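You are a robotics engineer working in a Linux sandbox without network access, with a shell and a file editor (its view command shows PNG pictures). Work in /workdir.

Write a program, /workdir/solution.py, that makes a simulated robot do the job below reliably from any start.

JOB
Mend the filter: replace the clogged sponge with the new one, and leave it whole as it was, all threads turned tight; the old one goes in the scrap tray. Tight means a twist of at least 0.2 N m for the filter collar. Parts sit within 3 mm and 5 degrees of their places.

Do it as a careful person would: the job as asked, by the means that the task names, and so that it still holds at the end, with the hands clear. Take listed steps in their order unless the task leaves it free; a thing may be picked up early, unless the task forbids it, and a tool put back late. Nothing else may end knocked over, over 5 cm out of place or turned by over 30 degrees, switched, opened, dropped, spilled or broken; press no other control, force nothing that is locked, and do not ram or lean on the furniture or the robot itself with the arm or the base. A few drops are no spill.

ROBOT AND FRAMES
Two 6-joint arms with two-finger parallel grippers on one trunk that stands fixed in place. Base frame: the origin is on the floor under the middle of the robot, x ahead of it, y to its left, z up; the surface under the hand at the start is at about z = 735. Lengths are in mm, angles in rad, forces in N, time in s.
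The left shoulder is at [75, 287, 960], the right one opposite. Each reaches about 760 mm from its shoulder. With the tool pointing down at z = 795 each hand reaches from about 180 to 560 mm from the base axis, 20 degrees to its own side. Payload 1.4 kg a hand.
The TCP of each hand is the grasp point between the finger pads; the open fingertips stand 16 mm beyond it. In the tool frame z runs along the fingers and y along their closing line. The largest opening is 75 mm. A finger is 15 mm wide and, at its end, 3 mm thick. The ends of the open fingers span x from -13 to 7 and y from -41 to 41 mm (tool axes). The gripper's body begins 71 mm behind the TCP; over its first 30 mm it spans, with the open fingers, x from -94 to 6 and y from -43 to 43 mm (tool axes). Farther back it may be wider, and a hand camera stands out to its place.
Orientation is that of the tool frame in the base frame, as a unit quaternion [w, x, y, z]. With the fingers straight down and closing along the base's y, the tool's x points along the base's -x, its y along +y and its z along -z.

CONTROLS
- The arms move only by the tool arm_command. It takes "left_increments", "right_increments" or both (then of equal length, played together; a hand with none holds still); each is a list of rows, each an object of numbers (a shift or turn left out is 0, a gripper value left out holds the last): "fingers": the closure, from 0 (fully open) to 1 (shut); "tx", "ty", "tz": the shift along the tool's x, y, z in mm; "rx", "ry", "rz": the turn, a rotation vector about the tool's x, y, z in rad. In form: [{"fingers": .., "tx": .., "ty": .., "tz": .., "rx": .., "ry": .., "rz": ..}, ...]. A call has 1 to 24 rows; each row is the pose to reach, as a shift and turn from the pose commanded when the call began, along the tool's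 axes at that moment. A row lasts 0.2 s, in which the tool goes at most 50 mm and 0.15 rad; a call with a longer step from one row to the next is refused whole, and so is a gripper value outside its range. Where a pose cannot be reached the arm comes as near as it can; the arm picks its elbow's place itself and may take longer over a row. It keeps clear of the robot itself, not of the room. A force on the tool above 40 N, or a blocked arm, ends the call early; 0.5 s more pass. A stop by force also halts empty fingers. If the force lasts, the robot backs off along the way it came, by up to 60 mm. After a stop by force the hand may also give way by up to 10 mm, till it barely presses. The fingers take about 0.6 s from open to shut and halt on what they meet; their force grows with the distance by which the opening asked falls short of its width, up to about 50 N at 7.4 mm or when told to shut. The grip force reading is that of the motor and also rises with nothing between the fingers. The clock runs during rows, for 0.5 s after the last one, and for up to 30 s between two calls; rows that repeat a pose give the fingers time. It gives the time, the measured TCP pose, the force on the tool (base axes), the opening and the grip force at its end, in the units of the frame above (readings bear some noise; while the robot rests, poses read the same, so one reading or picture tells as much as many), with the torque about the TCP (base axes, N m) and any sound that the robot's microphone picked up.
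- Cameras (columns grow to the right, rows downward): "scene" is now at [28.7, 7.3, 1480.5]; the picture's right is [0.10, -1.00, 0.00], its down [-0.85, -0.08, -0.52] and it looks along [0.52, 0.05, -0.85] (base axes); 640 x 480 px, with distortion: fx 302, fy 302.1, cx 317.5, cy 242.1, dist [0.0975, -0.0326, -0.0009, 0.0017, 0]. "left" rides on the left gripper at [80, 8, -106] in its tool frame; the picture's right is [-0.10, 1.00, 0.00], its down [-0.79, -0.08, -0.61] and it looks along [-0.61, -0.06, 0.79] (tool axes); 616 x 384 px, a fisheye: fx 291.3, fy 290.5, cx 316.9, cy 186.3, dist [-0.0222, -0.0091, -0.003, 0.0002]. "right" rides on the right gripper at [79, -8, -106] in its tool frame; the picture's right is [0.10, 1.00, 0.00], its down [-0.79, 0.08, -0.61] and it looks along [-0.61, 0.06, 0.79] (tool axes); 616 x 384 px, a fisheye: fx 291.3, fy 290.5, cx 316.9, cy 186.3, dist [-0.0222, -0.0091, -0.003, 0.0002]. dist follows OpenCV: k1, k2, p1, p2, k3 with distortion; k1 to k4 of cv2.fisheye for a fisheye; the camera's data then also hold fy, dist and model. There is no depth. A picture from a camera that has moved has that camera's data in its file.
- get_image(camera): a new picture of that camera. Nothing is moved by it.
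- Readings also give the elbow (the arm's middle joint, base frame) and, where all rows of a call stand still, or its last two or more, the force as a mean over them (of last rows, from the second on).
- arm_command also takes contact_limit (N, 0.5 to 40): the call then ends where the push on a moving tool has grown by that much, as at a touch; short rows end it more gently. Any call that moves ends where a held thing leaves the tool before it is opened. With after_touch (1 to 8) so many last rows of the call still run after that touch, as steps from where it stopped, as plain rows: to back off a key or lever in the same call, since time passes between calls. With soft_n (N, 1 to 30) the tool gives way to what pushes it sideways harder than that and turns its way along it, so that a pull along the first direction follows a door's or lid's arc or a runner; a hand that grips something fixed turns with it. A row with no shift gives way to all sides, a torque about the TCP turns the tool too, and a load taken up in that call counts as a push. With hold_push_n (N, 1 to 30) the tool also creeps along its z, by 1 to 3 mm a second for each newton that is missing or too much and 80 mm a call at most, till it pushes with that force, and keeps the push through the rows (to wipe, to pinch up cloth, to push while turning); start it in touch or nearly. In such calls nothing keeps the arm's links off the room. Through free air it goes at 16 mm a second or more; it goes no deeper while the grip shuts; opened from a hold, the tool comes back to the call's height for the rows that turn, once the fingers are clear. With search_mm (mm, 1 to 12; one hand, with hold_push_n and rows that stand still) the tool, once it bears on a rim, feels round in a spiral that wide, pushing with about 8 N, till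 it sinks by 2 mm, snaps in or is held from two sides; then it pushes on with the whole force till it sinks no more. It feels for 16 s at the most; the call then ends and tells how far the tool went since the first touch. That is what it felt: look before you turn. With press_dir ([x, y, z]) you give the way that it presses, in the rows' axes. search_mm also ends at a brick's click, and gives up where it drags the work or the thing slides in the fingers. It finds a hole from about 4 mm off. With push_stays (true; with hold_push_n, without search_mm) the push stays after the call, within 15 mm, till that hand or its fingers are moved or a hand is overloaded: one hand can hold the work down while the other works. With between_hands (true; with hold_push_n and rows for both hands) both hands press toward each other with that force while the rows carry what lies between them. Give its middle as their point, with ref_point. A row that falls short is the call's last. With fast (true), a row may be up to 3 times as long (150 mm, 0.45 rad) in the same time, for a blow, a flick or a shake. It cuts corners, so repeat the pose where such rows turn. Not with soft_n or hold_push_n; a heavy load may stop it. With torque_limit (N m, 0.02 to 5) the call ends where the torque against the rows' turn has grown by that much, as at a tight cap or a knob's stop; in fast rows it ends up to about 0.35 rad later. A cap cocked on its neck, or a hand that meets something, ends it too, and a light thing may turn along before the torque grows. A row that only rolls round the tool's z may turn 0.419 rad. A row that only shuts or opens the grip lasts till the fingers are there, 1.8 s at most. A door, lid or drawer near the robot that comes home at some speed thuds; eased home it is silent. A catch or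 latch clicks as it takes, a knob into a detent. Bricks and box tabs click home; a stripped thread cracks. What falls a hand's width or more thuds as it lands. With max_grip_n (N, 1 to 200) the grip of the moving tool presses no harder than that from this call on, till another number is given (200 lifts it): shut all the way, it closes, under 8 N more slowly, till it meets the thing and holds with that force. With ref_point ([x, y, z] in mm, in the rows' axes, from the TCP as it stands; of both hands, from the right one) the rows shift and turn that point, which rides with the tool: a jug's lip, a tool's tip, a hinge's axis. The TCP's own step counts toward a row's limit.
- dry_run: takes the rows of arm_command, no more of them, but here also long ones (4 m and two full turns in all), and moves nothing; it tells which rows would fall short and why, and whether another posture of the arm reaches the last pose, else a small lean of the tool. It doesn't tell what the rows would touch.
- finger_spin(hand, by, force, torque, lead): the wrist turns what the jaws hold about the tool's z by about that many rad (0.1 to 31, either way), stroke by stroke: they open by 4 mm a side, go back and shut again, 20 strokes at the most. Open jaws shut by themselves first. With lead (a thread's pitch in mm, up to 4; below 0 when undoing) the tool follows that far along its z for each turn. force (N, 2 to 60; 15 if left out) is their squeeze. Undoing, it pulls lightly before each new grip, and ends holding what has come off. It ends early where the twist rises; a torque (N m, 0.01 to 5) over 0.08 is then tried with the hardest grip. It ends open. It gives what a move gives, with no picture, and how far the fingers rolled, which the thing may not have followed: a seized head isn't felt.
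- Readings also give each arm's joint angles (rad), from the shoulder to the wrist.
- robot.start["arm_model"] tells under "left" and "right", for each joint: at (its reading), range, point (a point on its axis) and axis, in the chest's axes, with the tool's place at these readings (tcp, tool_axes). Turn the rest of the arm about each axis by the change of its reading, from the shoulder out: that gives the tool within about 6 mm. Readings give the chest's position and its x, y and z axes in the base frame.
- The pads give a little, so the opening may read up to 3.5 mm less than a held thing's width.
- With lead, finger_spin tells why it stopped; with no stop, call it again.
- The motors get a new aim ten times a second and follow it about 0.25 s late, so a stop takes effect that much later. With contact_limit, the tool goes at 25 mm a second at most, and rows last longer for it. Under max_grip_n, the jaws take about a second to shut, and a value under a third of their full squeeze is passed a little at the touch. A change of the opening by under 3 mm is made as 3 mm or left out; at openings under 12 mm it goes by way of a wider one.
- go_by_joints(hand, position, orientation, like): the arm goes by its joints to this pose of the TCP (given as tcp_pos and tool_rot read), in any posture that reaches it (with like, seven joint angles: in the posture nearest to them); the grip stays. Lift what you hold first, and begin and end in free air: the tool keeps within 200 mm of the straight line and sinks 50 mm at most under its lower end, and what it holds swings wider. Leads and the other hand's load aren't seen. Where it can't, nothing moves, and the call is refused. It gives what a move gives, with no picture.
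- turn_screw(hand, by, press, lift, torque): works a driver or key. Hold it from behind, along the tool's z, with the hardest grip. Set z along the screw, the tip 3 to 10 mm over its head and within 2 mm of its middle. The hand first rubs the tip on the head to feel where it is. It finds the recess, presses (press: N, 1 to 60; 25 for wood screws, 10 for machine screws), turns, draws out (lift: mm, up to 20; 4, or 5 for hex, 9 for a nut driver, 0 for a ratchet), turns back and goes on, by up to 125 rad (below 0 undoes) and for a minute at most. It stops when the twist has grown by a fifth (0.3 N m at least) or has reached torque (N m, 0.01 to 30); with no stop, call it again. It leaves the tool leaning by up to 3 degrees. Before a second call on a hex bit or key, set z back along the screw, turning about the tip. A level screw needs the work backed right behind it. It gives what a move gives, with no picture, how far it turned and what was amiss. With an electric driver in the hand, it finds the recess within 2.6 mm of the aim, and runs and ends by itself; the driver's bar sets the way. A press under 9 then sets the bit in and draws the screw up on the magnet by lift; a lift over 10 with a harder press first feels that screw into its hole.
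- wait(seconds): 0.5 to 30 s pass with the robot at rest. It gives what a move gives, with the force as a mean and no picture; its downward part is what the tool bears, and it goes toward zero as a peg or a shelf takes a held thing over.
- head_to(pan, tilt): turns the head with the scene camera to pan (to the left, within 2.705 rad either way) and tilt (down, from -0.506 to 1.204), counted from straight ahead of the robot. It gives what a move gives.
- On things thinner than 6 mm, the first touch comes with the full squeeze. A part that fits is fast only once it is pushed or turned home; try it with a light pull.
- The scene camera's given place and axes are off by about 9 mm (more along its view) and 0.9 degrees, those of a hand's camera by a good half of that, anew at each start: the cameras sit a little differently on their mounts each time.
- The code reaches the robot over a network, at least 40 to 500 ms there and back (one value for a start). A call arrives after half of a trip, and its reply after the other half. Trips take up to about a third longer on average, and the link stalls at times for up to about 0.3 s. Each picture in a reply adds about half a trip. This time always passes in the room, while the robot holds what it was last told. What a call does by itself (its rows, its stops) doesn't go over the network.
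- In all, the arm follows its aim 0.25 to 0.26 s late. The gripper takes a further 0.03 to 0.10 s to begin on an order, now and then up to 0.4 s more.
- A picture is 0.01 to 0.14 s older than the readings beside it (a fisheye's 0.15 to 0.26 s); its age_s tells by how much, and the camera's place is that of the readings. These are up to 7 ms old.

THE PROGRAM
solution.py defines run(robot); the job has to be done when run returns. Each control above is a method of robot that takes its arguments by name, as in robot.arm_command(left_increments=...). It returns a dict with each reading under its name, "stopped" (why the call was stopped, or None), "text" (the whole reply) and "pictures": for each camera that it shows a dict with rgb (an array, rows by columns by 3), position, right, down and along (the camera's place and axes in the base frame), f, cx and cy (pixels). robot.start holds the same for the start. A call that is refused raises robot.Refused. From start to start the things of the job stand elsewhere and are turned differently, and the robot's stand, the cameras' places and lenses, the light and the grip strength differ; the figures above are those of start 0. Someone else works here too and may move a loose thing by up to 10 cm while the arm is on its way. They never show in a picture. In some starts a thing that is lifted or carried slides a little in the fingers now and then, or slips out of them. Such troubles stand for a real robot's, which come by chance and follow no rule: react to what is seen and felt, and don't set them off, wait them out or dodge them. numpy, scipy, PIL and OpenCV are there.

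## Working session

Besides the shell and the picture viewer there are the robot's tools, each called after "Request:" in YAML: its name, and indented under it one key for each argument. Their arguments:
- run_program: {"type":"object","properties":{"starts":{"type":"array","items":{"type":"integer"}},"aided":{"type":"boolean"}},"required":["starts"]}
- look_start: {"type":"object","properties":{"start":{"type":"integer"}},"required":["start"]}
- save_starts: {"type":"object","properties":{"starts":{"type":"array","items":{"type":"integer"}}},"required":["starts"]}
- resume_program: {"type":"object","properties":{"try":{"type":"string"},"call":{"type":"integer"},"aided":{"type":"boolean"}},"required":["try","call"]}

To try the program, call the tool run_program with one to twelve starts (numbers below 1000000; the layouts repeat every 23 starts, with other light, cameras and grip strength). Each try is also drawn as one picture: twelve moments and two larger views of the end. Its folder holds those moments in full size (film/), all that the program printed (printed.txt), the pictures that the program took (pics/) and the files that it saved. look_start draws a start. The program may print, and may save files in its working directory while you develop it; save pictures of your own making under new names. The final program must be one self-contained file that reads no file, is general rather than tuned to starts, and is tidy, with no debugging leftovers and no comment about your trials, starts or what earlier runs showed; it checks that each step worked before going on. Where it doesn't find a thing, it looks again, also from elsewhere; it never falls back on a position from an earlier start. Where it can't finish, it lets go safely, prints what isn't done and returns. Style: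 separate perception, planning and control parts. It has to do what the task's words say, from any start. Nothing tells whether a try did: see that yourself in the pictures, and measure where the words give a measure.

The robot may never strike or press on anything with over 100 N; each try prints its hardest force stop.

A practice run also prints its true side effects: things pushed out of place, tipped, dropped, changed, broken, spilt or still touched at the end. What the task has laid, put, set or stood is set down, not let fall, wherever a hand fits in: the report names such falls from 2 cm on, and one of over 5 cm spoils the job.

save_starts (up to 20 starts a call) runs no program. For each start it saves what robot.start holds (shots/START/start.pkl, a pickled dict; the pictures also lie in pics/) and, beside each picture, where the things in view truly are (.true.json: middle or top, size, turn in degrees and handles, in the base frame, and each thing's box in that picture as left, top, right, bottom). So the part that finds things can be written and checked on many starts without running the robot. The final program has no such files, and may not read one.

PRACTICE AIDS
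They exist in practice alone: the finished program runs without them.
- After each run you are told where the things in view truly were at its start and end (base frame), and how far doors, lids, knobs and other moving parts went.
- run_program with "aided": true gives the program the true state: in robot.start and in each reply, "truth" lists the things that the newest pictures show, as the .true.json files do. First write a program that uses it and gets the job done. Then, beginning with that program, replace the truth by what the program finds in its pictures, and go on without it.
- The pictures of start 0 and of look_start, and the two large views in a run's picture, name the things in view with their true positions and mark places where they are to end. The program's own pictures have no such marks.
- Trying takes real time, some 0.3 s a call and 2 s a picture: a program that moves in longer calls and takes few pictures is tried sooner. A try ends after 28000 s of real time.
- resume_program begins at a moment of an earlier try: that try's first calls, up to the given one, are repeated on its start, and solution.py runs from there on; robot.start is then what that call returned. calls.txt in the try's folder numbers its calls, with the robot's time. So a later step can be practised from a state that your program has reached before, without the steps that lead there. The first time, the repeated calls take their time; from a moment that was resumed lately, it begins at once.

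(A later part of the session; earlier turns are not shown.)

```bash
cd /workdir && cat src/e_*.py
```

```text
# =============================================================================
# Planning: postures, grips and routes
# =============================================================================

class Trouble(Exception):
    """A step went wrong in a way that another attempt may mend."""


REST = np.array([-0.55, -0.25, 1.75, 1.4, 1.57, 0.0])  # folded, and swung out of the other arm's way
STIFFNESS = np.array([80.0, 80.0, 80.0, 10.0, 10.0, 10.0])  # N m of torque to a rad by which a joint's command leads
ROOM = 32.0  # clearance that is wanted round an arm
HOLD_RADIUS = 45.0  # where on the foot's disc the second hand presses


def tool_frame(position, yaw, tilt=0.0, tilt_yaw=None):
    """The tool pointing down with its body toward yaw, its fingers then swung by tilt toward tilt_yaw."""
    upright = turn(UP * yaw) @ np.diag([-1.0, 1.0, -1.0])
    return Pose(position, turn(heading((yaw if tilt_yaw is None else tilt_yaw) - np.pi / 2) * tilt) @ upright)


def grip_on(part, tilt):
    """The tool in a part's own frame, holding it."""
    return tool_frame(UP * part.grip_height, 0.0, tilt)


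def beads(start, end, radius, count):
    return [(*point, radius) for point in np.linspace(start, end, count)]


# Spheres (x, y, z, radius) in tool axes; a finger's y counts from its pad.
FINGER_BEADS = np.array(
    [(2, 1.5, 12, 4), (-4, 1.5, 12, 4), (1, 2.5, 3, 5), (-10, 2.5, 3, 5)] + beads((0, 4, -9), (-19, 4, -9), 6, 3)
    + beads((-2, 7, -23), (-28, 7, -23), 8, 3) + beads((-4, 10, -39), (-48, 10, -39), 11, 4)
    + beads((-6, 13, -56), (-88, 13, -56), 14, 5))
HAND_BEADS = np.array(
    [bead for y in (-31, -10, 10, 31) for bead in beads((-6, y, -73), (-92, y, -73), 13, 5)]
    + [(-82, 0, -94, 18)] + beads((-44, 0, -95), (-44, 0, -175), 33, 4)
    + beads((0, 0, -116), (66, 0, -116), 11, 5) + [(86, 0, -113, 22)])


class Kinematics:
    """An arm's chain of joints, from the robot's own description of it."""

    def __init__(self, model, chest):
        self.used = [i for i, (low, high) in enumerate(model["range"]) if high > low]
        self.home = np.array(model["at"])[self.used]
        self.limits = np.array(model["range"])[self.used]
        self.points = chest.apply(np.array(model["point"])[self.used])
        self.axes = unit(np.array(model["axis"])[self.used]) @ chest.R.T
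        self.tool = chest * Pose(model["tcp"], Rotation.from_matrix(np.array(model["tool_axes"]).T).as_matrix())
        self.shoulder = self.points[0]

    def chain(self, q):
        """The tool's pose, and a point on each joint's axis and that axis."""
        R, shift = np.eye(3), np.zeros(3)
        points, axes = np.empty((6, 3)), np.empty((6, 3))
        for i in range(6):
            points[i], axes[i] = R @ self.points[i] + shift, R @ self.axes[i]
            R = R @ turn(self.axes[i] * (q[i] - self.home[i]))
            shift = points[i] - R @ self.points[i]
        return Pose(shift, R) * self.tool, points, axes

    def forward(self, q):
        return self.chain(q)[0]

    def jacobian(self, q):
        """The TCP's shift and the tool's turn for each joint, as columns."""
        tool, points, axes = self.chain(q)
        return np.cross(axes, tool.p - points).T, axes.T

    def inverse(self, pose, seed):
        """Joint angles that come nearest to the pose, and the miss (mm, with 200 mm to a rad)."""
        q = np.array(seed, float)
        for _ in range(30):
            tool, points, axes = self.chain(q)
            miss = np.r_[pose.p - tool.p, 200 * rotvec(pose.R @ tool.R.T)]
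            if norm(miss) < 0.02:
                break
            jacobian = np.vstack([np.cross(axes, tool.p - points).T, 200 * axes.T])
            step = jacobian.T @ np.linalg.solve(jacobian @ jacobian.T + 30 * np.eye(6), miss)
            moved = np.clip(q + step * min(1.0, 0.5 / np.abs(step).max()), *(self.limits + (-0.12, 0.12)).T)
            if np.abs(moved - q).max() < 1e-5:
                break
            q = moved
        return q, norm(miss)

    def spheres(self, q, opening):
        """Spheres (x, y, z, radius) that cover the hand, the wrist and both long links."""
        tool, points, axes = self.chain(q)
        fingers = FINGER_BEADS + (0, opening / 2, 0, 0)
        hand = np.vstack([fingers, fingers * (1, -1, 1, 1), HAND_BEADS])
        hand[:, :3] = tool.apply(hand[:, :3])
        wrist = tool.apply((-44, 0, -168))
        links = (beads(wrist + 58 * axes[4], wrist + 80 * axes[4], 40, 2)
                 + beads(points[3] - 15 * axes[3], points[3] + 15 * axes[3], 38, 2)
                 + beads(points[3], points[2], 42, 7)[1:] + beads(points[2], points[1], 52, 5)[:-1])
        return np.vstack([hand, links])


def sphere_gaps(spheres, others):
    return (cdist(spheres[:, :3], others[:, :3]) - others[:, 3]).min(axis=1) - spheres[:, 3]


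def cheapest(options, failure):
    """Of options that are (cost, choice), the choice that costs least."""
    cost, choice = min(options, key=lambda option: option[0], default=(np.inf, None))
    if np.isinf(cost):
        raise Trouble(failure)
    return choice


class Planner:
    """Chooses arms, grips, places and routes that are in reach and clear of the scene."""

    def __init__(self, scene, arms):
        self.scene, self.arms = scene, arms

    def other(self, arm):
        return self.arms[arm is self.arms[0]]

    def gaps(self, spheres, ignore, other_spheres):
        """The room round each sphere."""
        centres = spheres[:, :3]
        room = np.min([centres[:, 2] - BOARD_Z] + [solid.distance(centres) for solid in self.scene.solids(*ignore)], axis=0)
        return np.minimum(room - spheres[:, 3], sphere_gaps(spheres, other_spheres) - 8)

    def rate(self, arm, tool, opening, ignore=(), seed=None):
        """The cost of a pose with the other arm at rest (inf if it can't be had), and its joint angles."""
        azimuth = arm.azimuth(tool.p)
        q, miss = arm.solve(tool, np.array([-arm.side * azimuth, 0.6, 1.6, 0.7, 1.57, 0]) if seed is None else seed)
        margin = np.minimum(q - arm.kinematics.limits[:, 0], arm.kinematics.limits[:, 1] - q).min()
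        if miss > 1 or margin < 0.06 or q[2] < 0.5:
            return np.inf, q
        spheres = arm.spheres(q, opening)
        gaps = self.gaps(spheres, ignore, self.other(arm).spheres(REST, FULL_OPENING))
        wanted = np.clip(0.25 * np.linalg.norm(spheres[:, :3] - tool.p, axis=1), 2, ROOM)
        shortages = np.array([(0.2 - margin) / 0.1, (1.0 - q[2]) / 0.25, (wanted - gaps).max() / 8])
        return (float((np.maximum(shortages, 0) ** 2).sum()) if gaps.min() > -1 else np.inf), q

    # --- looking ---

    def viewpoints(self, arm, target, thing=None):
        """Rated joint angles from which the hand's camera sees a point."""
        solids, azimuth = self.scene.solids(thing), arm.azimuth(target)
        corners = target + np.array([(0, 0, 0), (30, 0, 0), (-30, 0, 0), (0, 30, 0), (0, -30, 0)])
        for distance, slant, spin in itertools.product((310, 380, 450), (0.6, 0.73, 0.45, 0.95), (0, -0.5, 0.5, -1, 1, -1.5, 1.5)):
            eye = target + distance * (UP * np.cos(slant) - heading(azimuth + spin) * np.sin(slant))
            tool = tool_frame(eye, azimuth + spin, max(0.25, slant - 0.5))
            cost, q = self.rate(arm, tool.shifted(-tool.R @ arm.mount.p), FULL_OPENING)
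            hidden = np.any([solid.hits(eye, unit(corners - eye))[0] < distance - 30 for solid in solids], axis=0)
            yield cost + 6 * hidden.mean() + distance / 150 + 3 * abs(slant - 0.6) + 0.6 * abs(spin), q

    # --- taking and placing ---

    def stations(self, arm, pose, grip, opening, rise, ignore):
        """Rated frames of a part at a pose, spun about its axis, to hold it by a grip there and rise mm above."""
        if pose.axis[2] > 0.9:
            azimuth = arm.azimuth(pose.p)
            frames = [(abs(spin), Pose.upright(pose.p, azimuth + spin)) for spin in np.arange(-2.4, 2.41, 0.4)]
        else:
            frames = [(0.0, Pose.along(pose.p, pose.axis) * Pose.upright((0, 0, 0), bearing(pose.axis) + spin))
                      for spin in (0, np.pi)]
        for cost, frame in frames:
            low, q = self.rate(arm, frame * grip, opening, ignore)
            if np.isfinite(low):
                yield 0.7 * cost + low + 0.5 * self.rate(arm, (frame * grip).shifted(UP * rise), opening, ignore, q)[0], frame

    def station_cost(self, *arguments):
        return min((cost for cost, _ in self.stations(*arguments)), default=np.inf)

    def pick_arguments(self, part):
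        """How far the hand rises over a part that it takes, and what it may come close to."""
        if part in self.scene.filter.levels:
            return POST_TOP + 12 - self.scene.filter.levels[part], (self.scene.filter,)
        return 55.0, (part,)

    def transfer(self, part, target, tilts):
        """The arm and the grip with which a standing part is best taken and brought to a target.

        The target is the filter, the tray, or None for any free place on the board.
        """
        options = []
        for arm, tilt in itertools.product(self.arms, tilts):
            grip = grip_on(part, tilt)
            cost = self.station_cost(arm, self.scene.pose_of(part), grip, FULL_OPENING, *self.pick_arguments(part))
            if target is self.scene.filter:
                cost += self.station_cost(arm, target.pose.raised(part.seat), grip, FULL_OPENING,
                                          POST_TOP + 20 - part.seat, (target, part))
            elif target is not None:
                cost += self.station_cost(arm, self.tray_place(arm), grip, FULL_OPENING, 45, (target, part))
            options.append((cost + 4 * abs(tilt - tilts[0]), (arm, grip)))
        return cheapest(options, f"no hand can bring the {part.name} to its place")

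    def tray_place(self, arm):
        middle = level(self.scene.tray.pose.p) + UP * (BOARD_Z + TRAY_FLOOR)
        way = level(middle - arm.kinematics.shoulder)
        return Pose(middle - unit(way) * np.clip(norm(way) - 560, 0, 14))

    def free_places(self, arm, part, count=10):
        """Rated poses on the board to stand a part, well away from all else."""
        points = self.scene.floor_points(20.0, -45.0)
        room = np.min([solid.distance(points + UP * height) for solid in self.scene.solids(part) for height in (5, 140)],
                      axis=0)
        reach = np.linalg.norm(level(points - arm.kinematics.shoulder), axis=1)
        way = np.linalg.norm(points - self.scene.filter.pose.p, axis=1)
        cost = (np.maximum(105 - room, 0) / 22) ** 2 + (np.abs(reach - 370) / 110) ** 2 + way / 250
        return [(cost[i], Pose(points[i])) for i in np.argsort(cost)[:3 * count:3]]

    def parking(self, arm, part, grip, count=10):
        """Rated frames in which a part, held by a grip, can be stood on the board."""
        return [(cost + extra, frame) for cost, place in self.free_places(arm, part, count)
                for extra, frame in self.stations(arm, place, grip, FULL_OPENING, 50, (part,))]

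    def erection(self, part):
        """The arm, the frame and the grip with which a lying part can be taken and stood up."""
        poses = [part.pose] + [Pose.along(part.pose.apply(UP * part.height), -part.pose.axis)] * part.reversible
        options = []
        for arm, tilt, share in itertools.product(self.arms, np.arange(-1.0, 1.01, 0.1), (1.0, 0.75)):
            if abs(tilt) < 0.5:
                continue
            grip = tool_frame(UP * part.grip_height * share, 0.0, tilt)
            picks = [option for pose in poses for option in self.stations(arm, pose, grip, FULL_OPENING, 55, (part,))]
            cost, frame = min(picks, key=lambda option: option[0], default=(np.inf, None))
            if np.isfinite(cost):
                cost += min((extra for extra, _ in self.parking(arm, part, grip, 3)), default=np.inf)
                options.append((cost + 2 * (1 - share), (arm, frame, grip)))
        return cheapest(options, f"no hand can stand the {part.name} up")

    # --- work on the filter ---

    @staticmethod
    def softness(arm, q):
        """How far the command has to lead the TCP for each newton of upright force (mm)."""
        shifts, _ = arm.kinematics.jacobian(q + arm.offset)
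        return norm(shifts @ arm.straining(UP, q))

    def holds(self, arm):
        """Rated poses, in the foot's frame, with the shut fingertips on the foot's disc."""
        foot = self.scene.filter
        azimuth = arm.azimuth(foot.pose.p)
        stack = Body(foot.shape[1:], foot.pose)
        for side, lean, skew, spin in itertools.product(np.arange(-1.8, 1.81, 0.45), (0.42, 0.55, 0.68), (-0.65, 0, 0.65),
                                                        np.arange(-1.6, 1.61, 0.8)):
            tip = UP * FOOT[0][2] - heading(azimuth + side) * HOLD_RADIUS
            hold = tool_frame(tip, azimuth + spin, lean, azimuth + side + skew).raised(-TIP_REACH)
            cost, q = self.rate(arm, hold.shifted(foot.pose.p), 0.0, (foot,))
            if np.isfinite(cost):
                spheres = arm.spheres(q, 0.0)
                gaps = stack.distance(spheres[:, :3]) - spheres[:, 3]
                wanted = np.clip(0.2 * np.linalg.norm(spheres[:, :3] - foot.pose.p - tip, axis=1), 4, 14)
                if gaps.min() > 3:
                    yield cost + self.softness(arm, q) + max((wanted - gaps).max() / 3, 0) ** 2, hold, q

    def pulls(self, arm):
        """Rated frames and grips for pulling the tube off."""
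        tube = self.scene.tube
        for tilt in (0.16, 0.3, 0.45):
            grip = grip_on(tube, tilt)
            for cost, frame in self.stations(arm, self.scene.pose_of(tube), grip, 45.0, 60, (self.scene.filter,)):
                q = self.rate(arm, frame * grip, 45.0)[1]
                yield cost + self.softness(arm, q), frame, grip, q

    def tug(self, holders, shunned):
        """For pulling the tube: the holding arm and its pose on the foot, and the pulling arm's frame and grip."""
        options = []
        for holder in holders:
            puller = self.other(holder)
            holds = sorted(self.holds(holder), key=lambda option: option[0])[:60]
            pulls = sorted(self.pulls(puller), key=lambda option: option[0])[:12]
            holding = [np.vstack([holder.spheres(q + holder.straining(-UP * push, q), 0.0) for push in (0, 25)])
                       for _, _, q in holds]
            for pull_cost, frame, grip, q in pulls:
                pulling = np.vstack([puller.spheres(q + puller.straining(UP * pull, q), 45.0) for pull in (0, 35)])
                for (hold_cost, hold, _), spheres in zip(holds, holding):
                    gap = sphere_gaps(spheres, pulling).min()
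                    again = sum(arm is holder and hold.gap(tried)[1] < 0.4 for arm, tried in shunned)
                    cost = pull_cost + hold_cost + max((ROOM - gap) / 10, 0) ** 2 + 3 * again
                    options.append((cost if gap > 5 else np.inf, (holder, hold, frame, grip)))
        return cheapest(options, "the two hands can't both get at the filter")

    def strokes(self, arms, grips=None):
        """For turning the collar: the arm, its grip, and the yaws between which it can sweep."""
        collar, foot = self.scene.collar, self.scene.filter
        spins, options = np.arange(-1.75, 1.76, 0.25), []
        for arm, grip in itertools.product(arms, grips or [grip_on(collar, tilt) for tilt in (0.25, 0.12, 0.36)]):
            yaws = arm.azimuth(foot.pose.p) + spins
            costs = [self.rate(arm, Pose.upright(foot.pose.p + UP * (collar.seat + 2), yaw) * grip, 62.0, (foot, collar))[0]
                     for yaw in yaws]
            for first, last in itertools.combinations(range(len(spins)), 2):
                if last - first >= 5:
                    cost = max(costs[first:last + 1]) + 16 / (yaws[last] - yaws[first]) + 8 * abs(grip.axis[0] - 0.25)
                    options.append((cost, (arm, grip, yaws[first], yaws[last])))
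        return cheapest(options, "no hand can turn the collar")

    # --- routes ---

    def detours(self, arm, q):
        """Ways out of a posture: up, folding the arm, or both."""
        def fold(q, share):
            return q + share * np.r_[0, (REST - q)[1:]]

        ways = [[], [fold(q, 0.4)], [fold(q, 1.0)]]
        for rise in (60, 130):
            raised, miss = arm.solve(arm.pose_at(q).shifted(UP * rise), q)
            limits = arm.kinematics.limits
            if miss < 1 and raised[2] > 0.5 and (raised > limits[:, 0] + 0.04).all() and (raised < limits[:, 1] - 0.04).all():
                ways += [[raised], [raised, fold(raised, 0.6)]]
        return ways

    def route(self, arm, goal, opening):
        """Joint angles, a row apart, from where the arm is to a goal."""
        other = self.other(arm)
        other_spheres = np.vstack([other.spheres(q, other.opening) for q in (other.q, other.q + other.lead)])

        def room(q):
            return self.gaps(arm.spheres(q, opening), (), other_spheres).min()

        def rows(corners):
            path = [corners[0]]
            for start, end in zip(corners, corners[1:]):
                shift, angle = arm.pose_at(start).gap(arm.pose_at(end))
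                path += list(np.linspace(start, end, int(max(shift / 34, angle / 0.11, np.abs(end - start).max() / 0.12)) + 2)[1:])
            return path

        ends = [(arm.pose_at(q).p, room(q)) for q in (arm.q, goal)]
        paths = sorted((rows([arm.q] + out + back[::-1] + [goal])
                        for out in self.detours(arm, arm.q) for back in self.detours(arm, goal)), key=len)
        best, least = paths[0], np.inf
        for path in paths:
            shortage = 0.0
            for q in path[1:-1]:
                tcp = arm.pose_at(q).p
                wanted = min([ROOM] + [gap - 1 + 0.15 * norm(tcp - end) for end, gap in ends])
                shortage = max(shortage, wanted - room(q))
                if shortage >= least:
                    break
            if shortage < least:
                best, least = path, shortage
            if least <= 0:
                break
        return best[1:]
```

```bash
cd /workdir && cat src/f_*.py
```

```text
# =============================================================================
# Control: the arms
# =============================================================================

# How far each joint's command has to lead before friction lets it follow (rad).
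DEAD_BAND = np.array([0.008, 0.021, 0.022, 0.022, 0.016, 0.014])
SENSES = np.array(list(itertools.product((-1, 1), repeat=6)))
ROW_SHIFT, ROW_TURN, MAX_ROWS = 45.0, 0.14, 24


class Stopped(Trouble):
    """The robot ended a move early."""


class Link:
    """The robot's controls, keeping the newest readings."""

    def __init__(self, robot):
        self.robot = robot
        self.readings = dict(robot.start)
        self.sounds = ""
        self.arms = (Arm(self, "left"), Arm(self, "right"))

    def call(self, control, **arguments):
        try:
            reply = getattr(self.robot, control)(**arguments)
        except self.robot.Refused as refusal:
            raise Trouble(f"{control} was refused: {refusal}") from refusal
        self.readings.update(reply)
        self.sounds += " ".join(re.findall(r"heard:.*", reply["text"]))
        if "time" in reply:
            for arm in self.arms:
                arm.read()
        return reply

    def picture(self, camera):
        return self.call("get_image", camera=camera)["pictures"][camera]

    def play(self, plans, fingers=None, **options):
        """Command the joint angles that plans gives for each arm, in turn."""
        arms, spaced = list(plans), []
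        last = np.array([arm.q + arm.lead for arm in arms])
        for command in np.stack([plans[arm] for arm in arms], axis=1):
            steps = [arm.kinematics.forward(a).gap(arm.kinematics.forward(b)) for arm, a, b in zip(arms, last, command)]
            count = int(1.1 * np.max(np.array(steps) / (ROW_SHIFT, ROW_TURN))) + 1
            spaced += list(np.linspace(last, command, count + 1)[1:])
            last = command
        part = np.array_split(spaced, (len(spaced) - 1) // MAX_ROWS + 1)[0]
        rows = {f"{arm.name}_increments": arm.rows(part[:, i], fingers) for i, arm in enumerate(arms)}
        reply = self.call("arm_command", **rows, **options)
        short = re.search(r"as far as the arm can: row (\d+)", reply["text"])
        done = int(short.group(1)) if short else len(part)
        for i, arm in enumerate(arms):
            arm.lead = part[done - 1, i] - arm.q
        if reply["stopped"]:
            for arm in self.arms:
                arm.lead = np.zeros(6)
            # Foam that gives way in the grip is taken for lost, though the fingers are still round it.
            lost = re.search(r"row (\d+).*left the tool", reply["stopped"])
            if not lost or arms[0].opening < 30:
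                raise Stopped(reply["stopped"])
            done = int(lost.group(1))
        elif short:
            raise Stopped("a pose was out of reach")
        if done < len(spaced):
            self.play({arm: np.array(spaced)[done:, i] for i, arm in enumerate(arms)}, fingers, **options)


class Arm:
    """One arm: calibrated poses, and moves that make up for its joints' friction."""

    def __init__(self, link, name):
        start = link.robot.start
        self.link, self.name = link, name
        self.side = 1 if name == "left" else -1
        chest = Pose(start["chest position"], np.array(start["chest axes"]).T)
        self.kinematics = Kinematics(start["arm_model"][name], chest)
        self.offset = np.zeros(6)  # true joint angles minus read ones
        self.shift = np.zeros(3)  # from the arm's own reckoning to the scene's frame
        self.lead = np.zeros(6)  # commanded joint angles minus read ones
        self.load = self.grip = None  # the part that it carries, and the tool in that part's frame
        self.q = None
        self.read()
        picture = start["pictures"][name]
        axes = np.column_stack([picture["right"], picture["down"], picture["along"]])
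        self.nominal_mount = self.tool.inverse() * Pose(picture["position"], Rotation.from_matrix(axes).as_matrix())
        self.mount = self.nominal_mount
        self.finger_shots = [(picture, self.opening)]
        self.sightings = []

    # --- state ---

    def read(self):
        readings = self.link.readings
        w, x, y, z = readings[f"{self.name}_tool_rot"]
        tool = Pose(readings[f"{self.name}_tcp_pos"], Rotation.from_quat([x, y, z, w]).as_matrix())
        q = self.kinematics.inverse(tool, np.array(readings[f"{self.name}_joint angles"])[self.kinematics.used])[0]
        if self.q is not None:
            self.lead = self.lead - (q - self.q)
        self.q = q
        self.opening = float(readings[f"{self.name}_grip_width"])
        self.torque = np.array(readings[f"{self.name}_ft_torque"])

    def pose_at(self, q):
        return self.kinematics.forward(q + self.offset).shifted(self.shift)

    @property
    def tool(self):
        return self.pose_at(self.q)

    @property
    def load_pose(self):
        return self.tool * self.grip.inverse()

    def azimuth(self, point):
        return bearing(point - self.kinematics.shoulder)

    def solve(self, pose, seed=None):
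        """Read joint angles that put the tool at this pose, and by how much they miss it."""
        q, miss = self.kinematics.inverse(pose.shifted(-self.shift), (self.q if seed is None else seed) + self.offset)
        return q - self.offset, miss

    def spheres(self, q, opening):
        """Spheres that cover the arm and its load."""
        spheres = self.kinematics.spheres(q + self.offset, opening) + (*self.shift, 0)
        if not self.load:
            return spheres
        rims = [UP * height + radius * heading(yaw) for radius, low, high, _ in self.load.shape
                for height in (low, high) for yaw in np.arange(0, 6.2, np.pi / 4)]
        points = (self.pose_at(q) * self.grip.inverse()).apply(rims + [(0, 0, 0)])
        return np.vstack([spheres, np.column_stack([points, np.zeros(len(points))])])

    def straining(self, force, q):
        """The lead of each joint that makes the tool exert a force (N)."""
        return force @ self.kinematics.jacobian(q + self.offset)[0] / 1000 / STIFFNESS

    # --- the hand's camera ---

    def view(self):
        picture = self.link.picture(self.name)
        if len(self.finger_shots) < 3 and self.opening > 70 and not self.load:
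            self.finger_shots.append((picture, self.opening))
            mount, found = calibrate_mount(self.nominal_mount, self.finger_shots)
            if found > 0.5:
                self.mount = mount
        tool = self.tool
        return View(picture, tool * self.mount, Gripper(tool, self.opening))

    def calibrate(self, pose, lean_error, height_error):
        """Refine the joint offsets from a thing that was just seen at pose and stands upright on the board.

        Returns its pose as the refined arm sees it.
        """
        in_tool = self.tool.inverse() * pose
        self.sightings = self.sightings[-29:] + [(self.q, in_tool, np.array([lean_error, lean_error, height_error]))]

        def misfit(offset):
            rows = [offset / 0.035]
            for age, (q, seen, error) in enumerate(reversed(self.sightings)):
                placed = self.kinematics.forward(q + offset) * seen
                rows.append(np.r_[placed.axis[:2], placed.p[2] - BOARD_Z] / error / (1 + 0.15 * age))
            return np.concatenate(rows)

        for _ in range(4 if len(self.sightings) == 1 else 2):
            here = misfit(self.offset)
            jacobian = np.column_stack([(misfit(self.offset + 1e-4 * e) - here) / 1e-4 for e in np.eye(6)])
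            weighted = jacobian.T / (1 + (here / 3) ** 2)
            self.offset = self.offset - np.linalg.solve(weighted @ jacobian, weighted @ here)
        return self.tool * in_tool

    # --- motion ---

    def rows(self, commands, fingers):
        """Commanded joint angles as the rows of one call."""
        origin = self.kinematics.forward(self.q + self.lead).inverse()
        rows = []
        for command in commands:
            step = origin * self.kinematics.forward(command)
            row = dict(zip(("tx", "ty", "tz", "rx", "ry", "rz"), map(float, np.r_[step.p, rotvec(step.R)])))
            if fingers is not None:
                row["fingers"] = float(np.clip(1 - fingers / FULL_OPENING, 0, 1))
            rows.append(row)
        return rows

    def play(self, commands, fingers=None, **options):
        self.link.play({self: commands}, fingers, **options)

    def trace(self, poses):
        """Joint angles for a run of poses."""
        path = [self.q]
        for pose in poses:
            q, miss = self.solve(pose, path[-1])
            if miss > 3:
                raise Trouble(f"the {self.name} hand can't reach its pose")
            path.append(q)
        return path[1:]

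    def follow(self, path, fingers=None):
        """Run along these joint angles through free air, leading each joint by its dead band."""
        path = np.vstack([self.q, path])
        lead, commands = np.clip(self.lead, -DEAD_BAND, DEAD_BAND), []
        for i in range(1, len(path)):
            ahead = path[min(i + 1, len(path) - 1)] - path[max(i - 2, 0)]
            lead = np.where(np.abs(ahead) > 0.15 * DEAD_BAND, np.sign(ahead) * DEAD_BAND, lead)
            commands.append(path[i] + lead)
        self.play(commands + [commands[-1]] * 2 + [path[-1] + 0.3 * lead], fingers)

    def move(self, pose, pace=25.0, fingers=None):
        """Go straight to a pose, pace mm to a row."""
        origin = self.tool
        shift, angle = origin.gap(pose)
        shares = np.linspace(0, 1, int(max(shift, 250 * angle) / pace) + 2)[1:]
        self.follow(self.trace(origin.toward(pose, share) for share in shares), fingers)

    def _descent(self, q):
        """Joint steps for a short way straight down on which every joint slides."""
        shifts, turns = self.kinematics.jacobian(q + self.offset)
        jacobian = np.vstack([shifts, 100 * turns])
        straight = np.linalg.solve(jacobian.T @ jacobian + 300 * np.eye(6), -16 * shifts[2])
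        steps = SENSES * np.maximum(SENSES * straight, 1.3 * DEAD_BAND)
        errors = (steps - straight) @ jacobian.T * (1, 1, 0.4, 1, 1, 1)
        return steps[np.linalg.norm(errors, axis=1).argmin()]

    def settle(self, pose, tolerance=1.0):
        """Come down on a pose from a little above, all joints sliding, till the readings agree with it."""
        goal = self.trace([pose])[0]
        step = self._descent(goal)
        band = np.sign(step) * DEAD_BAND
        for _ in range(3):
            shift, angle = self.tool.gap(pose)
            if shift < tolerance and angle < 0.015 * tolerance:
                return
            down = np.linspace(goal - step - band, goal + band, 4)
            self.play([down[0], *down, down[-1], down[-1], goal + 0.3 * band])
            if self.tool.p[2] - pose.p[2] < 4:
                self.lead = 0.3 * band

    def bear(self, path, force, **options):
        """Run along these joint angles while the tool exerts a force."""
        commands = []
        for i, q in enumerate(path):
            ahead = path[min(i + 1, len(path) - 1)] - path[max(i - 1, 0)]
            commands.append(q + np.clip(ahead / 0.3, -DEAD_BAND, DEAD_BAND) + self.straining(force, q))
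        self.play(commands + [commands[-1]], **options)

    def relax(self, fingers=None):
        """Take all strain off the joints."""
        self.play([self.q] * 2, fingers)

    def set_fingers(self, opening, squeeze=200.0):
        self.play([self.q + self.lead] * 2, opening, max_grip_n=squeeze)
```

```bash
cd /workdir && cat src/g_*.py
```

```text
# =============================================================================
# Control: looking, taking and setting down
# =============================================================================

WIDE_REACH = 135.0  # how far from its last place a thing is looked for at first
SOFT_SQUEEZE = 8.0  # N
DRIFT = 14.0  # a thing that shows this near its last place hasn't moved: the arm's reckoning has


class Handler:
    """What both arms can do with any part, with a look before and a check after."""

    def __init__(self, link):
        self.link, self.arms = link, link.arms
        self.scene = Scene()
        self.planner = Planner(self.scene, self.arms)

    # --- getting about ---

    def fold(self):
        for arm in self.arms:
            for goal in (np.r_[arm.q[0], REST[1:]], REST):
                arm.follow(np.linspace(arm.q, goal, int(np.abs(goal - arm.q).max() / 0.11) + 2)[1:], FULL_OPENING)

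    def travel(self, arm, goal, opening=None):
        arm.follow(self.planner.route(arm, goal, max(arm.opening, opening or 0.0)), opening)
        arm.lead = np.clip(arm.lead, -DEAD_BAND, DEAD_BAND)

    def travel_to(self, arm, tool, opening=None):
        q = self.planner.rate(arm, tool, arm.opening)[1]
        if arm.pose_at(q).gap(tool)[0] > 15:
            raise Trouble(f"the {arm.name} hand can't reach its pose")
        self.travel(arm, np.clip(q, *(arm.kinematics.limits + (0.04, -0.04)).T), opening)

    def rest(self, arm):
        if np.abs(arm.q - REST).max() > 0.1:
            self.travel(arm, REST, None if arm.load else FULL_OPENING)

    def make_way(self, arm):
        self.rest(self.planner.other(arm))

    # --- looking ---

    def survey(self):
        """Find the board and all on it."""
        scene, board = self.scene, None
        pan, tilt = self.link.readings["head pan, tilt"]
        for turned in (0.0, 0.5, -0.5):
            if turned:
                self.link.call("head_to", pan=pan + turned, tilt=tilt)
            view = View(self.link.picture("scene"))
            board = find_board(view)
            if board:
                break
        if board is None:
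            raise Trouble("the work board isn't in sight")
        scene.place_board(board)
        for thing in (scene.filter, scene.new_sponge):
            self.spot(view, thing)
        tray = find_tray(view, scene, scene.floor_points(10.0))[0]
        if tray:
            scene.place_tray(tray)

    def spot(self, view, thing):
        """Note where a thing shows in a picture from afar, if it does."""
        body = find_anywhere(view, self.scene, thing)
        if body:
            sight = body.middle - view.pose.p
            height = BOARD_Z + (body.height / 2 if body.pose.axis[2] > 0.9 else body.radius)
            place = body.pose.shifted(sight * (height - body.middle[2]) / sight[2])
            thing.pose = Pose(level(place.p) + UP * BOARD_Z) if body.pose.axis[2] > 0.9 else place
        return body is not None

    def occluders(self, arm, thing):
        load = [Body(arm.load.shape, arm.load_pose)] if arm.load else []
        return self.scene.solids(thing, self.scene.tray) + load

    def sight(self, arm, thing, reach=10.0, touched=False, view=None):
        """Measure a thing's pose with a hand's camera. Returns the picture, or None if it doesn't show there."""
        view = view or arm.view()
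        others, shifts = self.occluders(arm, thing), plane_grid(reach, reach, 3.0 if reach < 40 else 5.0)
        shifts = shifts[self.scene.over_board(thing.middle + shifts, 50.0)]
        body = find_body(view, thing.shape, [thing.pose], shifts, others, 12.0 if reach > 12 else 5.0)
        if body is None and reach > 40:
            body = find_body(view, thing.shape, thing.resting_poses(thing.pose.apply(UP * thing.height / 2)), shifts, others)
        if body is None or abs(body.middle[2] - thing.middle[2]) > 45:
            return None
        if body.pose.axis[2] < 0.9:
            thing.pose = body.pose
            return view
        first = not arm.sightings
        seen = arm.calibrate(body.pose, 0.008 if thing is self.scene.filter else 0.03, 1.5)
        pose = Pose(seen.apply(UP * body.seen_height) - UP * body.seen_height)
        error = level(thing.pose.p - pose.p)
        if not touched and thing.standing and norm(error) < (2.8 * DRIFT if first else DRIFT):
            arm.shift, pose = arm.shift + error, pose.shifted(error)
        thing.pose = pose
        view.pose, view.gripper.pose = arm.tool * arm.mount, arm.tool
        return view

    def resight(self, arm, thing, reach=10.0, touched=False):
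        """Measure a thing's pose anew from nearby, looking further afield if it has gone."""
        view = arm.view()
        for width in (reach, WIDE_REACH):
            if self.sight(arm, thing, width, touched, view):
                return view
        raise Trouble(f"the {thing.name} isn't where it was")

    def look_at(self, arm, target, thing=None):
        self.make_way(arm)
        self.travel(arm, cheapest(self.planner.viewpoints(arm, target, thing), "there is no place to look from"),
                    None if arm.load else FULL_OPENING)

    def nearest_arm(self, target, thing=None):
        """The free arm that has the best view of a point."""
        return cheapest([(cost, arm) for arm in self.arms if not arm.load
                         for cost, _ in self.planner.viewpoints(arm, target, thing)], "there is no place to look from")

    def inspect(self, arm, thing):
        """Go and measure a thing, searching for it if it isn't near its last place."""
        for _ in range(2):
            if thing.pose is not None:
                self.look_at(arm, thing.middle, thing)
                view = self.sight(arm, thing, WIDE_REACH)
                if view:
                    return view
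            self.search(thing)
        raise Trouble(f"the {thing.name} can't be made out")

    def outlooks(self):
        """Pictures of the board: by the head's camera, then by the hands' from several places."""
        for arm in self.arms:
            self.rest(arm)
        yield View(self.link.picture("scene"))
        for x, y in ((-130, -150), (-130, 150), (-230, 0), (0, -230), (0, 230), (-250, -250), (-250, 250)):
            target = self.scene.board.apply((x, y, 20))
            try:
                arm = self.nearest_arm(target)
            except Trouble:
                continue
            self.look_at(arm, target)
            yield arm.view()

    def search(self, thing):
        thing.pose = None
        if not any(self.spot(view, thing) for view in self.outlooks()):
            raise Trouble(f"the {thing.name} is nowhere in sight")

    def inspect_tray(self, arm):
        scene = self.scene
        if scene.tray:
            self.look_at(arm, scene.tray.pose.p, scene.tray)
            if self.sight_tray(arm.view(), WIDE_REACH):
                return
        scene.tray = None
        for view in self.outlooks():
            tray = find_tray(view, scene, scene.floor_points(10.0))[0]
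            if tray:
                return scene.place_tray(tray)
        raise Trouble("the scrap tray is nowhere in sight")

    def sight_tray(self, view, reach):
        scene = self.scene
        tray = find_tray(view, scene, plane_grid(reach, reach, 10.0) + level(scene.tray.pose.p) + UP * BOARD_Z)[0]
        if tray:
            scene.place_tray(tray)
        return tray is not None

    # --- taking ---

    def reach_for(self, arm, part, frame, grip, opening):
        """Bring the open fingers round a part, following it if it has moved. Returns the part's frame."""
        scene = self.scene
        host = scene.filter if part in scene.filter.levels else part
        rise = (part.height if frame.axis[2] > 0.9 else 2 * part.radius) + TIP_REACH + 18 - ((frame * grip).p - frame.p)[2]
        for _ in range(3):
            was = frame
            self.travel_to(arm, (frame * grip).shifted(UP * rise), opening)
            self.resight(arm, host, 24.0)
            frame = frame.laid_on(self.facing(part, frame))
            if frame.gap(was)[1] > 0.5 or frame.gap(was)[0] > 45:
                raise Trouble(f"the {part.name} was moved")
            if frame.gap(was)[0] < 15:
                break
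        arm.move((frame * grip).shifted(UP * 14), 12.0)
        for _ in range(2):
            arm.settle(frame * grip, 1.5)
            if not self.sight(arm, host, 6.0, touched=True):
                break
            frame = frame.laid_on(self.facing(part, frame))
            if arm.tool.gap(frame * grip)[0] < 2.5:
                break
        return frame

    def facing(self, part, frame):
        """A part's pose, taken from the end that a frame starts at."""
        pose = self.scene.pose_of(part)
        if part.reversible and np.dot(pose.axis, frame.axis) < 0:
            return Pose.along(pose.apply(UP * part.height), -pose.axis)
        return pose

    def clasp(self, arm, part):
        if part.soft:
            arm.set_fingers(part.grip_width, SOFT_SQUEEZE)
            return
        arm.set_fingers(0.0)
        if abs(arm.opening - part.grip_width) > 9:
            raise Trouble(f"the fingers missed the {part.name}")

    def hold(self, arm, part, frame):
        """Note that a hand now carries a part, which it took at frame."""
        in_tool = arm.tool.inverse() * frame
        axis = unit(in_tool.axis * (1, 0, 1))
        centred = Pose(in_tool.p * (1, 0, 1), np.column_stack([np.cross((0, 1, 0), axis), (0, 1, 0), axis]))
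        self.scene.filter.remove(part)
        self.scene.carried.add(part)
        arm.load, arm.grip = part, centred.inverse()

    def let_go(self, arm, opening=FULL_OPENING):
        arm.set_fingers(opening)
        self.unload(arm)

    def unload(self, arm):
        if arm.load:
            arm.load.pose = arm.load_pose
            self.scene.carried.discard(arm.load)
            arm.load = arm.grip = None

    def still_holds(self, arm, view=None):
        part = arm.load
        if not part.soft:
            return arm.opening > part.grip_width - 12
        view = view or arm.view()
        probes = view.project(arm.tool.apply(plane_grid(10, 10, 5.0)))
        return view.sample(view.share(part.shape[0][3]), probes[None]).mean() > 0.3

    def check_load(self, arm, view=None):
        """Make sure that a hand still has its part, and note how far that has slid in the fingers."""
        part, was, view = arm.load, arm.load_pose, view or arm.view()
        if not self.still_holds(arm, view):
            raise Trouble(f"the {part.name} slipped out of the fingers")
        body = find_held(view, part, was, arm.opening)
        if body and (norm(body.pose.p - was.p) > 3.5 or angle_between(body.pose.axis, was.axis) > 0.1):
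            self.hold(arm, part, body.pose)

    def take(self, arm, part, grip, frame=None):
        """Pick a part up, from the board or off the post."""
        scene = self.scene
        rise, ignore = self.planner.pick_arguments(part)
        frame = frame or cheapest(self.planner.stations(arm, scene.pose_of(part), grip, FULL_OPENING, rise, ignore),
                                  f"the {part.name} is out of reach")
        self.make_way(arm)
        frame = self.reach_for(arm, part, frame, grip, min(FULL_OPENING, part.grip_width + 30))
        self.clasp(arm, part)
        self.hold(arm, part, frame)
        arm.move(arm.tool.shifted(UP * rise), 7.0)
        self.check_load(arm)

    def stand_up(self, part):
        """Put a part that lies on the board on its end."""
        arm, frame, grip = self.planner.erection(part)
        self.take(arm, part, grip, frame)
        self.park(arm)

    # --- setting down ---

    def set_down(self, arm, frame, rise=35.0):
        """Stand the carried part at a frame and draw the hand away."""
        part = arm.load
        self.travel_to(arm, (frame * arm.grip).shifted(UP * rise))
        self.check_load(arm)
        arm.move((frame * arm.grip).shifted(UP * 14), 10.0)
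        arm.move((frame * arm.grip).shifted(-UP * 5), 3.0)
        arm.relax()
        self.let_go(arm, min(FULL_OPENING, part.grip_width + 30))
        part.pose = Pose(level(part.pose.p) + UP * frame.p[2])
        arm.move(arm.tool.shifted(UP * (frame.p[2] + part.height + TIP_REACH + 20 - arm.tool.p[2])), 12.0)

    def park(self, arm):
        """Stand the carried part on a free place of the board."""
        part = arm.load
        self.make_way(arm)
        self.set_down(arm, cheapest(self.planner.parking(arm, part, arm.grip), f"there is no room for the {part.name}"))
        self.resight(arm, part, 24.0, touched=True)
```

```bash
cd /workdir && cat src/h_*.py
```

```text
# =============================================================================
# Control: the job
# =============================================================================

ATTEMPTS = 5
HOLD_PUSH = 17.0  # N with which the foot is held down
STROKE_OPENING = 60.0
THREAD_TURN = 3 * 2 * np.pi  # rad from the collar's seat to the top of its thread


class Job(Handler):
    """The steps of the job. Each starts from the state that things are in, so it can be tried again."""

    def __init__(self, link):
        super().__init__(link)
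        self.home = None  # where the filter is kept while it is worked on
        self.failed_holds = []

    def run(self):
        steps = (("find the filter", self.find_filter),
                 ("take the lift tube off", self.remove_tube),
                 ("unscrew the collar", self.remove_collar),
                 ("put the clogged sponge in the scrap tray", self.scrap_old_sponge),
                 ("put the new sponge on", self.fit_new_sponge),
                 ("screw the collar on tight", self.fit_collar),
                 ("push the lift tube home", self.fit_tube))
        for number, (_, step) in enumerate(steps):
            trouble = self.attempt(step)
            if trouble:
                print(f"Gave up because {trouble}. Not done: " + "; ".join(name for name, _ in steps[number:]) + ".")
                break
        self.attempt(self.withdraw)

    def attempt(self, step):
        """Try a step till it works. Returns the last trouble if it never does."""
        trouble = None
        for _ in range(ATTEMPTS):
            try:
                if trouble:
                    self.recover()
                return step()
            except Trouble as error:
                trouble = error
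        return trouble

    def recover(self):
        """Get the hands out of whatever they were doing, and find what they have dropped."""
        scene = self.scene
        for arm in sorted(self.arms, key=lambda arm: -arm.tool.p[2]):
            if np.abs(arm.q - REST).max() < 0.1:
                continue
            if arm.load and not self.still_holds(arm):
                part = arm.load
                self.unload(arm)
                part.pose = None
            pinching = not arm.load and 5 < arm.opening < 60
            arm.relax()
            if pinching:
                arm.set_fingers(min(FULL_OPENING, arm.opening + 20))
            clear = scene.filter.pose.p[2] + scene.filter.height + 15 if scene.filter.pose else 0.0
            lowest = arm.load_pose.p[2] if arm.load else arm.tool.p[2] - TIP_REACH
            if lowest < clear:
                raised = arm.solve(arm.tool.shifted(UP * min(clear - lowest, 100.0)))[0]
                arm.move(arm.pose_at(raised + np.maximum(0.55 - raised[2], 0) * np.eye(6)[2]), 10.0)
        for part in scene.parts:
            if part.pose is None and part not in scene.filter.levels and part not in scene.carried:
                self.retrieve(part)

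    def retrieve(self, part):
        """Find a part that has been dropped: it may have fallen back on the post."""
        scene = self.scene
        arm = self.nearest_arm(scene.filter.middle, scene.filter)
        height = find_level(self.inspect(arm, scene.filter), scene, part, part.seat - 2, POST_TOP + 2)
        if height is None:
            self.search(part)
        else:
            scene.filter.add(part, height)

    def carrier(self, part):
        return next((arm for arm in self.arms if arm.load is part), None)

    def fetch(self, part, choose):
        """Have a hand hold a loose part upright; choose gives the arm and the grip. Returns that arm."""
        for _ in range(3):
            if self.carrier(part):
                return self.carrier(part)
            if part.pose is None:
                self.search(part)
            if part.standing:
                arm, grip = choose()
                self.inspect(arm, part)
                if part.standing and choose()[0] is arm:
                    self.take(arm, part, choose()[1])
            else:
                self.inspect(self.nearest_arm(part.middle, part), part)
                if not part.standing:
                    self.stand_up(part)
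        if not self.carrier(part):
            raise Trouble(f"the {part.name} couldn't be picked up")
        return self.carrier(part)

    def withdraw(self):
        for arm in self.arms:
            if arm.load:
                self.park(arm)
        for arm in self.arms:
            if self.scene.board:
                self.rest(arm)

    # --- taking the filter apart ---

    def find_filter(self):
        self.fold()
        self.survey()
        if self.scene.filter.pose is None:
            self.search(self.scene.filter)

    def remove_tube(self):
        tube = self.scene.tube
        if tube in self.scene.filter.levels:
            self.pull_tube()
        if self.carrier(tube):
            self.park(self.carrier(tube))

    def pull_tube(self):
        """One hand presses the foot down while the other tugs harder and harder."""
        scene, planner, tube = self.scene, self.planner, self.scene.tube
        holder = planner.tug(self.arms, self.failed_holds)[0]
        puller = planner.other(holder)
        for arm in (puller, holder):
            self.inspect(arm, scene.filter)
        _, hold, frame, grip = planner.tug([holder], self.failed_holds)
        self.failed_holds.append((holder, hold))
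        pressing = self.press_foot(holder, hold)
        frame = self.reach_for(puller, tube, frame.laid_on(scene.pose_of(tube)), grip, 45.0)
        self.clasp(puller, tube)
        gripping, start = puller.q, puller.tool.p[2]
        self.link.sounds = ""
        for peak in (24, 30, 36, 42, 48):
            pulls = np.minimum([14, 25, 36, 48, 48, 48, 36, 25, 14], peak)
            pushes = np.maximum(0.8 * np.r_[pulls[1:], 14], HOLD_PUSH)
            self.link.play({puller: [gripping + puller.straining(UP * pull, gripping) for pull in pulls],
                            holder: [pressing + holder.straining(-UP * push, pressing) for push in pushes]})
            if "pop" in self.link.sounds or puller.tool.p[2] - start > 20:
                break
        else:
            raise Trouble("the lift tube doesn't come off")
        puller.relax()
        self.hold(puller, tube, frame.shifted(puller.tool.p - (frame * grip).p))
        puller.grip = frame.inverse() * puller.pose_at(gripping)
        self.hold(puller, tube, puller.load_pose)
        holder.play([pressing] * 2)
        holder.move(holder.tool.shifted(UP * 35 + 0.6 * level(holder.tool.p - scene.filter.pose.p)), 12.0)
        if puller.load_pose.p[2] < scene.filter.pose.p[2] + POST_TOP + 15:
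            puller.move(puller.tool.shifted(UP * 30), 10.0)
        self.check_load(puller)

    def press_foot(self, arm, hold):
        """Press the foot's disc down with the shut fingertips. Returns the joint angles at the touch."""
        foot = self.scene.filter
        away = unit(level(hold.apply((0, 0, TIP_REACH))))

        def over(out, up):
            return hold.shifted(foot.pose.p + away * out + UP * up)

        for widest, up, reach in ((60, 100, 30.0), (20, 50, 20.0)):
            was = foot.pose
            out = cheapest([(self.planner.rate(arm, over(out, up), 0.0)[0] - out / 40, out) for out in range(0, widest + 1, 10)],
                           "the foot is out of reach")
            self.travel_to(arm, over(out, up), 0.0)
            self.resight(arm, foot, reach)
            if foot.pose.gap(was)[0] > 20:
                raise Trouble("the filter was moved")
        arm.settle(over(2, 20), 1.5)
        self.sight(arm, foot)
        arm.move(over(0, -2), 4.0)
        touch = arm.q
        arm.play([touch + arm.straining(-UP * push, touch) for push in HOLD_PUSH * np.array([0.3, 0.6, 0.9, 1, 1])])
        tip = foot.pose.local(arm.tool.apply((0, 0, TIP_REACH)))
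        if abs(tip[2] - FOOT[0][2]) > 6.5 or abs(norm(tip[:2]) - HOLD_RADIUS) > 10:
            raise Trouble("the fingertips missed the foot")
        return touch

    def collar_frame(self, yaw):
        return Pose.upright(self.scene.pose_of(self.scene.collar).p, yaw)

    def measure_collar(self, arm):
        """Look at the filter and note the collar's height on it."""
        scene = self.scene
        view = self.resight(arm, scene.filter, 15.0, touched=True)
        height = find_level(view, scene, scene.collar, scene.collar.seat - 3, POST_TOP + 2)
        if height is None:
            raise Trouble("the collar doesn't show on the post")
        scene.filter.add(scene.collar, height)
        return height

    def sweep(self, arm, grip, start, end, pace, place=None):
        """Joint angles that swing the hand about the collar's axis, which glides to a place meanwhile."""
        here = (arm.tool * grip.inverse()).p
        shares = np.linspace(0, 1, int(abs(end - start) / pace) + 2)
        way = 0 * here if place is None else place - here
        return arm.trace(Pose.upright(here + share * way, start + share * (end - start)) * grip for share in shares)

    def grip_collar(self, arm, grip, yaw):
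        """Grip the collar low on its rim, yet clear of the sponge."""
        collar = self.scene.collar
        lower = np.clip(self.scene.filter.levels[collar] - collar.seat - 2.5, 0, 2.5)
        for _ in range(3):
            arm.settle(self.collar_frame(yaw).raised(-lower) * grip, 1.8)
            self.clasp(arm, collar)
            if arm.opening < 46:
                return
            arm.set_fingers(STROKE_OPENING)
            lower -= 1.5

    def stroke(self, arm, grip, start, end, push):
        """Turn the gripped collar, pressing so that the foot keeps its hold on the board."""
        here = (arm.tool * grip.inverse()).p
        back = level(self.home - here)
        arm.bear(self.sweep(arm, grip, start, end, 0.11, here + back * min(1.0, 8 / (norm(back) + 1e-9))), -UP * push)
        arm.relax()

    def swing_back(self, arm, grip, start, end):
        """Let the collar go and swing round it for the next stroke. Returns the collar's height."""
        scene = self.scene
        arm.set_fingers(STROKE_OPENING)
        self.unload(arm)
        here = (arm.tool * grip.inverse()).p
        scene.filter.pose = Pose(level(here) + UP * scene.filter.pose.p[2])
        arm.move(arm.tool.shifted(UP * 14))
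        arm.follow(self.sweep(arm, grip, start, end, 0.125)[1:])
        return self.measure_collar(arm)

    def come_to_collar(self, clockwise):
        """Bring a hand over the collar. Returns the arm, its grip and the yaws at which strokes start and end."""
        scene = self.scene
        arm = self.planner.strokes(self.arms)[0]
        self.inspect(arm, scene.filter)
        _, grip, low, high = self.planner.strokes([arm])
        start, end = (high, low) if clockwise else (low, high)
        self.travel_to(arm, (self.collar_frame(start) * grip).shifted(UP * 45), STROKE_OPENING)
        self.resight(arm, scene.filter, 24.0)
        arm.move((self.collar_frame(start) * grip).shifted(UP * 14), 12.0)
        self.measure_collar(arm)
        self.home = scene.filter.pose.p
        return arm, grip, start, end

    def remove_collar(self):
        collar = self.scene.collar
        if collar in self.scene.filter.levels:
            self.unscrew_collar()
        if self.carrier(collar):
            self.park(self.carrier(collar))

    def unscrew_collar(self):
        scene, collar = self.scene, self.scene.collar
        arm, grip, start, end = self.come_to_collar(clockwise=False)
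        height, turned = scene.filter.levels[collar], 0.0
        for _ in range(14):
            self.grip_collar(arm, grip, start)
            self.stroke(arm, grip, start, end, 18.0 if height < collar.seat + 1.2 else 6.0)
            turned += end - start
            if turned > 1.07 * THREAD_TURN and height > collar.seat + 6 and self.lift_collar(arm, grip):
                return
            height = self.swing_back(arm, grip, end, start)
        raise Trouble("the collar doesn't come loose")

    def lift_collar(self, arm, grip):
        """Lift the gripped collar off the post, unless the foot comes along. Returns whether it is off."""
        foot, collar = self.scene.filter, self.scene.collar
        down, frame = arm.tool, (arm.tool * grip.inverse())
        foot.pose = Pose(level(frame.p) + UP * foot.pose.p[2])
        arm.move(down.shifted(UP * 11), 4.0)
        rest = foot.without(collar)
        view = arm.view()
        body = find_body(view, rest.shape, [rest.pose, rest.pose.raised(10)], plane_grid(6, 6, 3.0), [Body(COLLAR, arm.tool * grip.inverse())], 5.0)
        if body is None or body.pose.p[2] > foot.pose.p[2] + 5:
            arm.move(down, 3.0)
            return False
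        self.hold(arm, collar, arm.tool * grip.inverse())
        arm.move(down.shifted(UP * 42), 5.0)
        self.check_load(arm)
        return True

    def scrap_old_sponge(self):
        scene, sponge = self.scene, self.scene.old_sponge
        if scene.tray is None:
            self.inspect_tray(self.arms[0])

        def choose():
            return self.planner.transfer(sponge, scene.tray, (0.25, 0.4, 0.55, 0.7, 0.85, 0.1))

        if sponge in scene.filter.levels:
            self.inspect_tray(choose()[0])
            arm, grip = choose()
            self.inspect(arm, scene.filter)
            self.take(arm, sponge, grip)
        arm = self.fetch(sponge, choose)
        self.inspect_tray(arm)
        self.set_down(arm, cheapest(self.planner.stations(arm, self.planner.tray_place(arm), arm.grip, FULL_OPENING, 45,
                                                          (scene.tray,)), "the scrap tray is out of reach"), 45.0)
        self.resight(arm, sponge, 24.0, touched=True)

    # --- putting it together ---

    def thread_on(self, arm, frame, lowest):
        """Lower the carried part over the post, towards a height. Returns the height that it gets to."""
        foot = self.scene.filter

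        def at(height, aside=0.0):
            return frame.laid_on(foot.pose.raised(height)).shifted(aside) * arm.grip

        def height():
            return foot.pose.local(arm.load_pose.p)[2]

        self.make_way(arm)
        for _ in range(3):
            was = foot.pose
            self.travel_to(arm, at(POST_TOP + 30))
            self.check_load(arm, self.resight(arm, foot, 24.0))
            if foot.pose.gap(was)[0] < 15:
                break
        for _ in range(3):
            arm.settle(at(POST_TOP + 4), 0.8)
            self.check_load(arm, self.resight(arm, foot, 6.0, touched=True))
            if norm(level(arm.load_pose.p - foot.pose.p)) < 1.0:
                break
        for goal in (112, 103, 95, 80, 60):
            if goal > lowest + 2:
                arm.move(at(goal), 3.0)
                self.check_load(arm)
        arm.move(at(lowest), 3.0)
        self.check_load(arm)
        return height()

    def fit_new_sponge(self):
        scene, sponge = self.scene, self.scene.new_sponge
        arm = self.fetch(sponge, lambda: self.planner.transfer(sponge, scene.filter, (0.25, 0.4, 0.55, 0.7, 0.1)))
        frame = cheapest(self.planner.stations(arm, scene.filter.pose.raised(sponge.seat), arm.grip, FULL_OPENING,
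                                               POST_TOP + 20 - sponge.seat, (scene.filter,)), "the filter is out of reach")
        height = self.thread_on(arm, frame, sponge.seat - 5)
        if height > sponge.seat + 4:
            raise Trouble("the new sponge doesn't go down the post")
        arm.relax()
        self.let_go(arm)
        scene.filter.add(sponge, sponge.seat)
        arm.move(arm.tool.shifted(UP * 75), 12.0)
        height = find_level(self.resight(arm, scene.filter, 24.0, touched=True), scene, sponge, sponge.seat - 3, POST_TOP)

    def fit_collar(self):
        scene, collar = self.scene, self.scene.collar
        arm = self.fetch(collar, lambda: self.planner.strokes(self.arms)[:2])
        _, grip, end, start = self.planner.strokes([arm], [arm.grip])
        height = self.thread_on(arm, Pose.upright(scene.filter.pose.p, start), collar.seat + 2)
        self.home = scene.filter.pose.p
        scene.filter.add(collar, height)
        heights = [height]
        self.stroke(arm, arm.grip, start, end, 6.0)
        heights.append(self.swing_back(arm, arm.grip, end, start))
        grip = self.planner.strokes([arm])[1]
        while heights[-1] > collar.seat + 1.6:
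            if len(heights) > 14:
                raise Trouble("the collar doesn't go down")
            self.grip_collar(arm, grip, start)
            self.stroke(arm, grip, start, end, 6.0)
            heights.append(self.swing_back(arm, grip, end, start))
        self.tighten(arm, grip, start, end)

    def tighten(self, arm, grip, start, end):
        for push in (14, 14, 22):
            self.grip_collar(arm, grip, start)
            path = self.sweep(arm, grip, start, end, 0.07)
            for first in range(0, len(path) - 1, 8):
                arm.bear(path[first:first + 9], -UP * push)
            arm.relax()
            self.swing_back(arm, grip, end, start)
        arm.move(arm.tool.shifted(UP * 30), 12.0)

    def fit_tube(self):
        scene, tube = self.scene, self.scene.tube
        arm = self.fetch(tube, lambda: self.planner.transfer(tube, scene.filter, (0.18, 0.3, 0.45)))
        frame = cheapest(self.planner.stations(arm, scene.filter.pose.raised(tube.seat), arm.grip, 45.0, 45,
                                               (scene.filter,)), "the filter is out of reach")
        height = self.thread_on(arm, frame, tube.seat)
        for push in (8, 14, 20, 26, 32, 38):
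            arm.bear([arm.q] * 3, -UP * push)
        arm.relax()
        self.let_go(arm, 50.0)
        scene.filter.add(tube, tube.seat)
        arm.move(arm.tool.shifted(UP * 55), 12.0)
        height = find_level(self.resight(arm, scene.filter, 24.0, touched=True), scene, tube, tube.seat - 3, POST_TOP + 4)


def run(robot):
    Job(Link(robot)).run()
```

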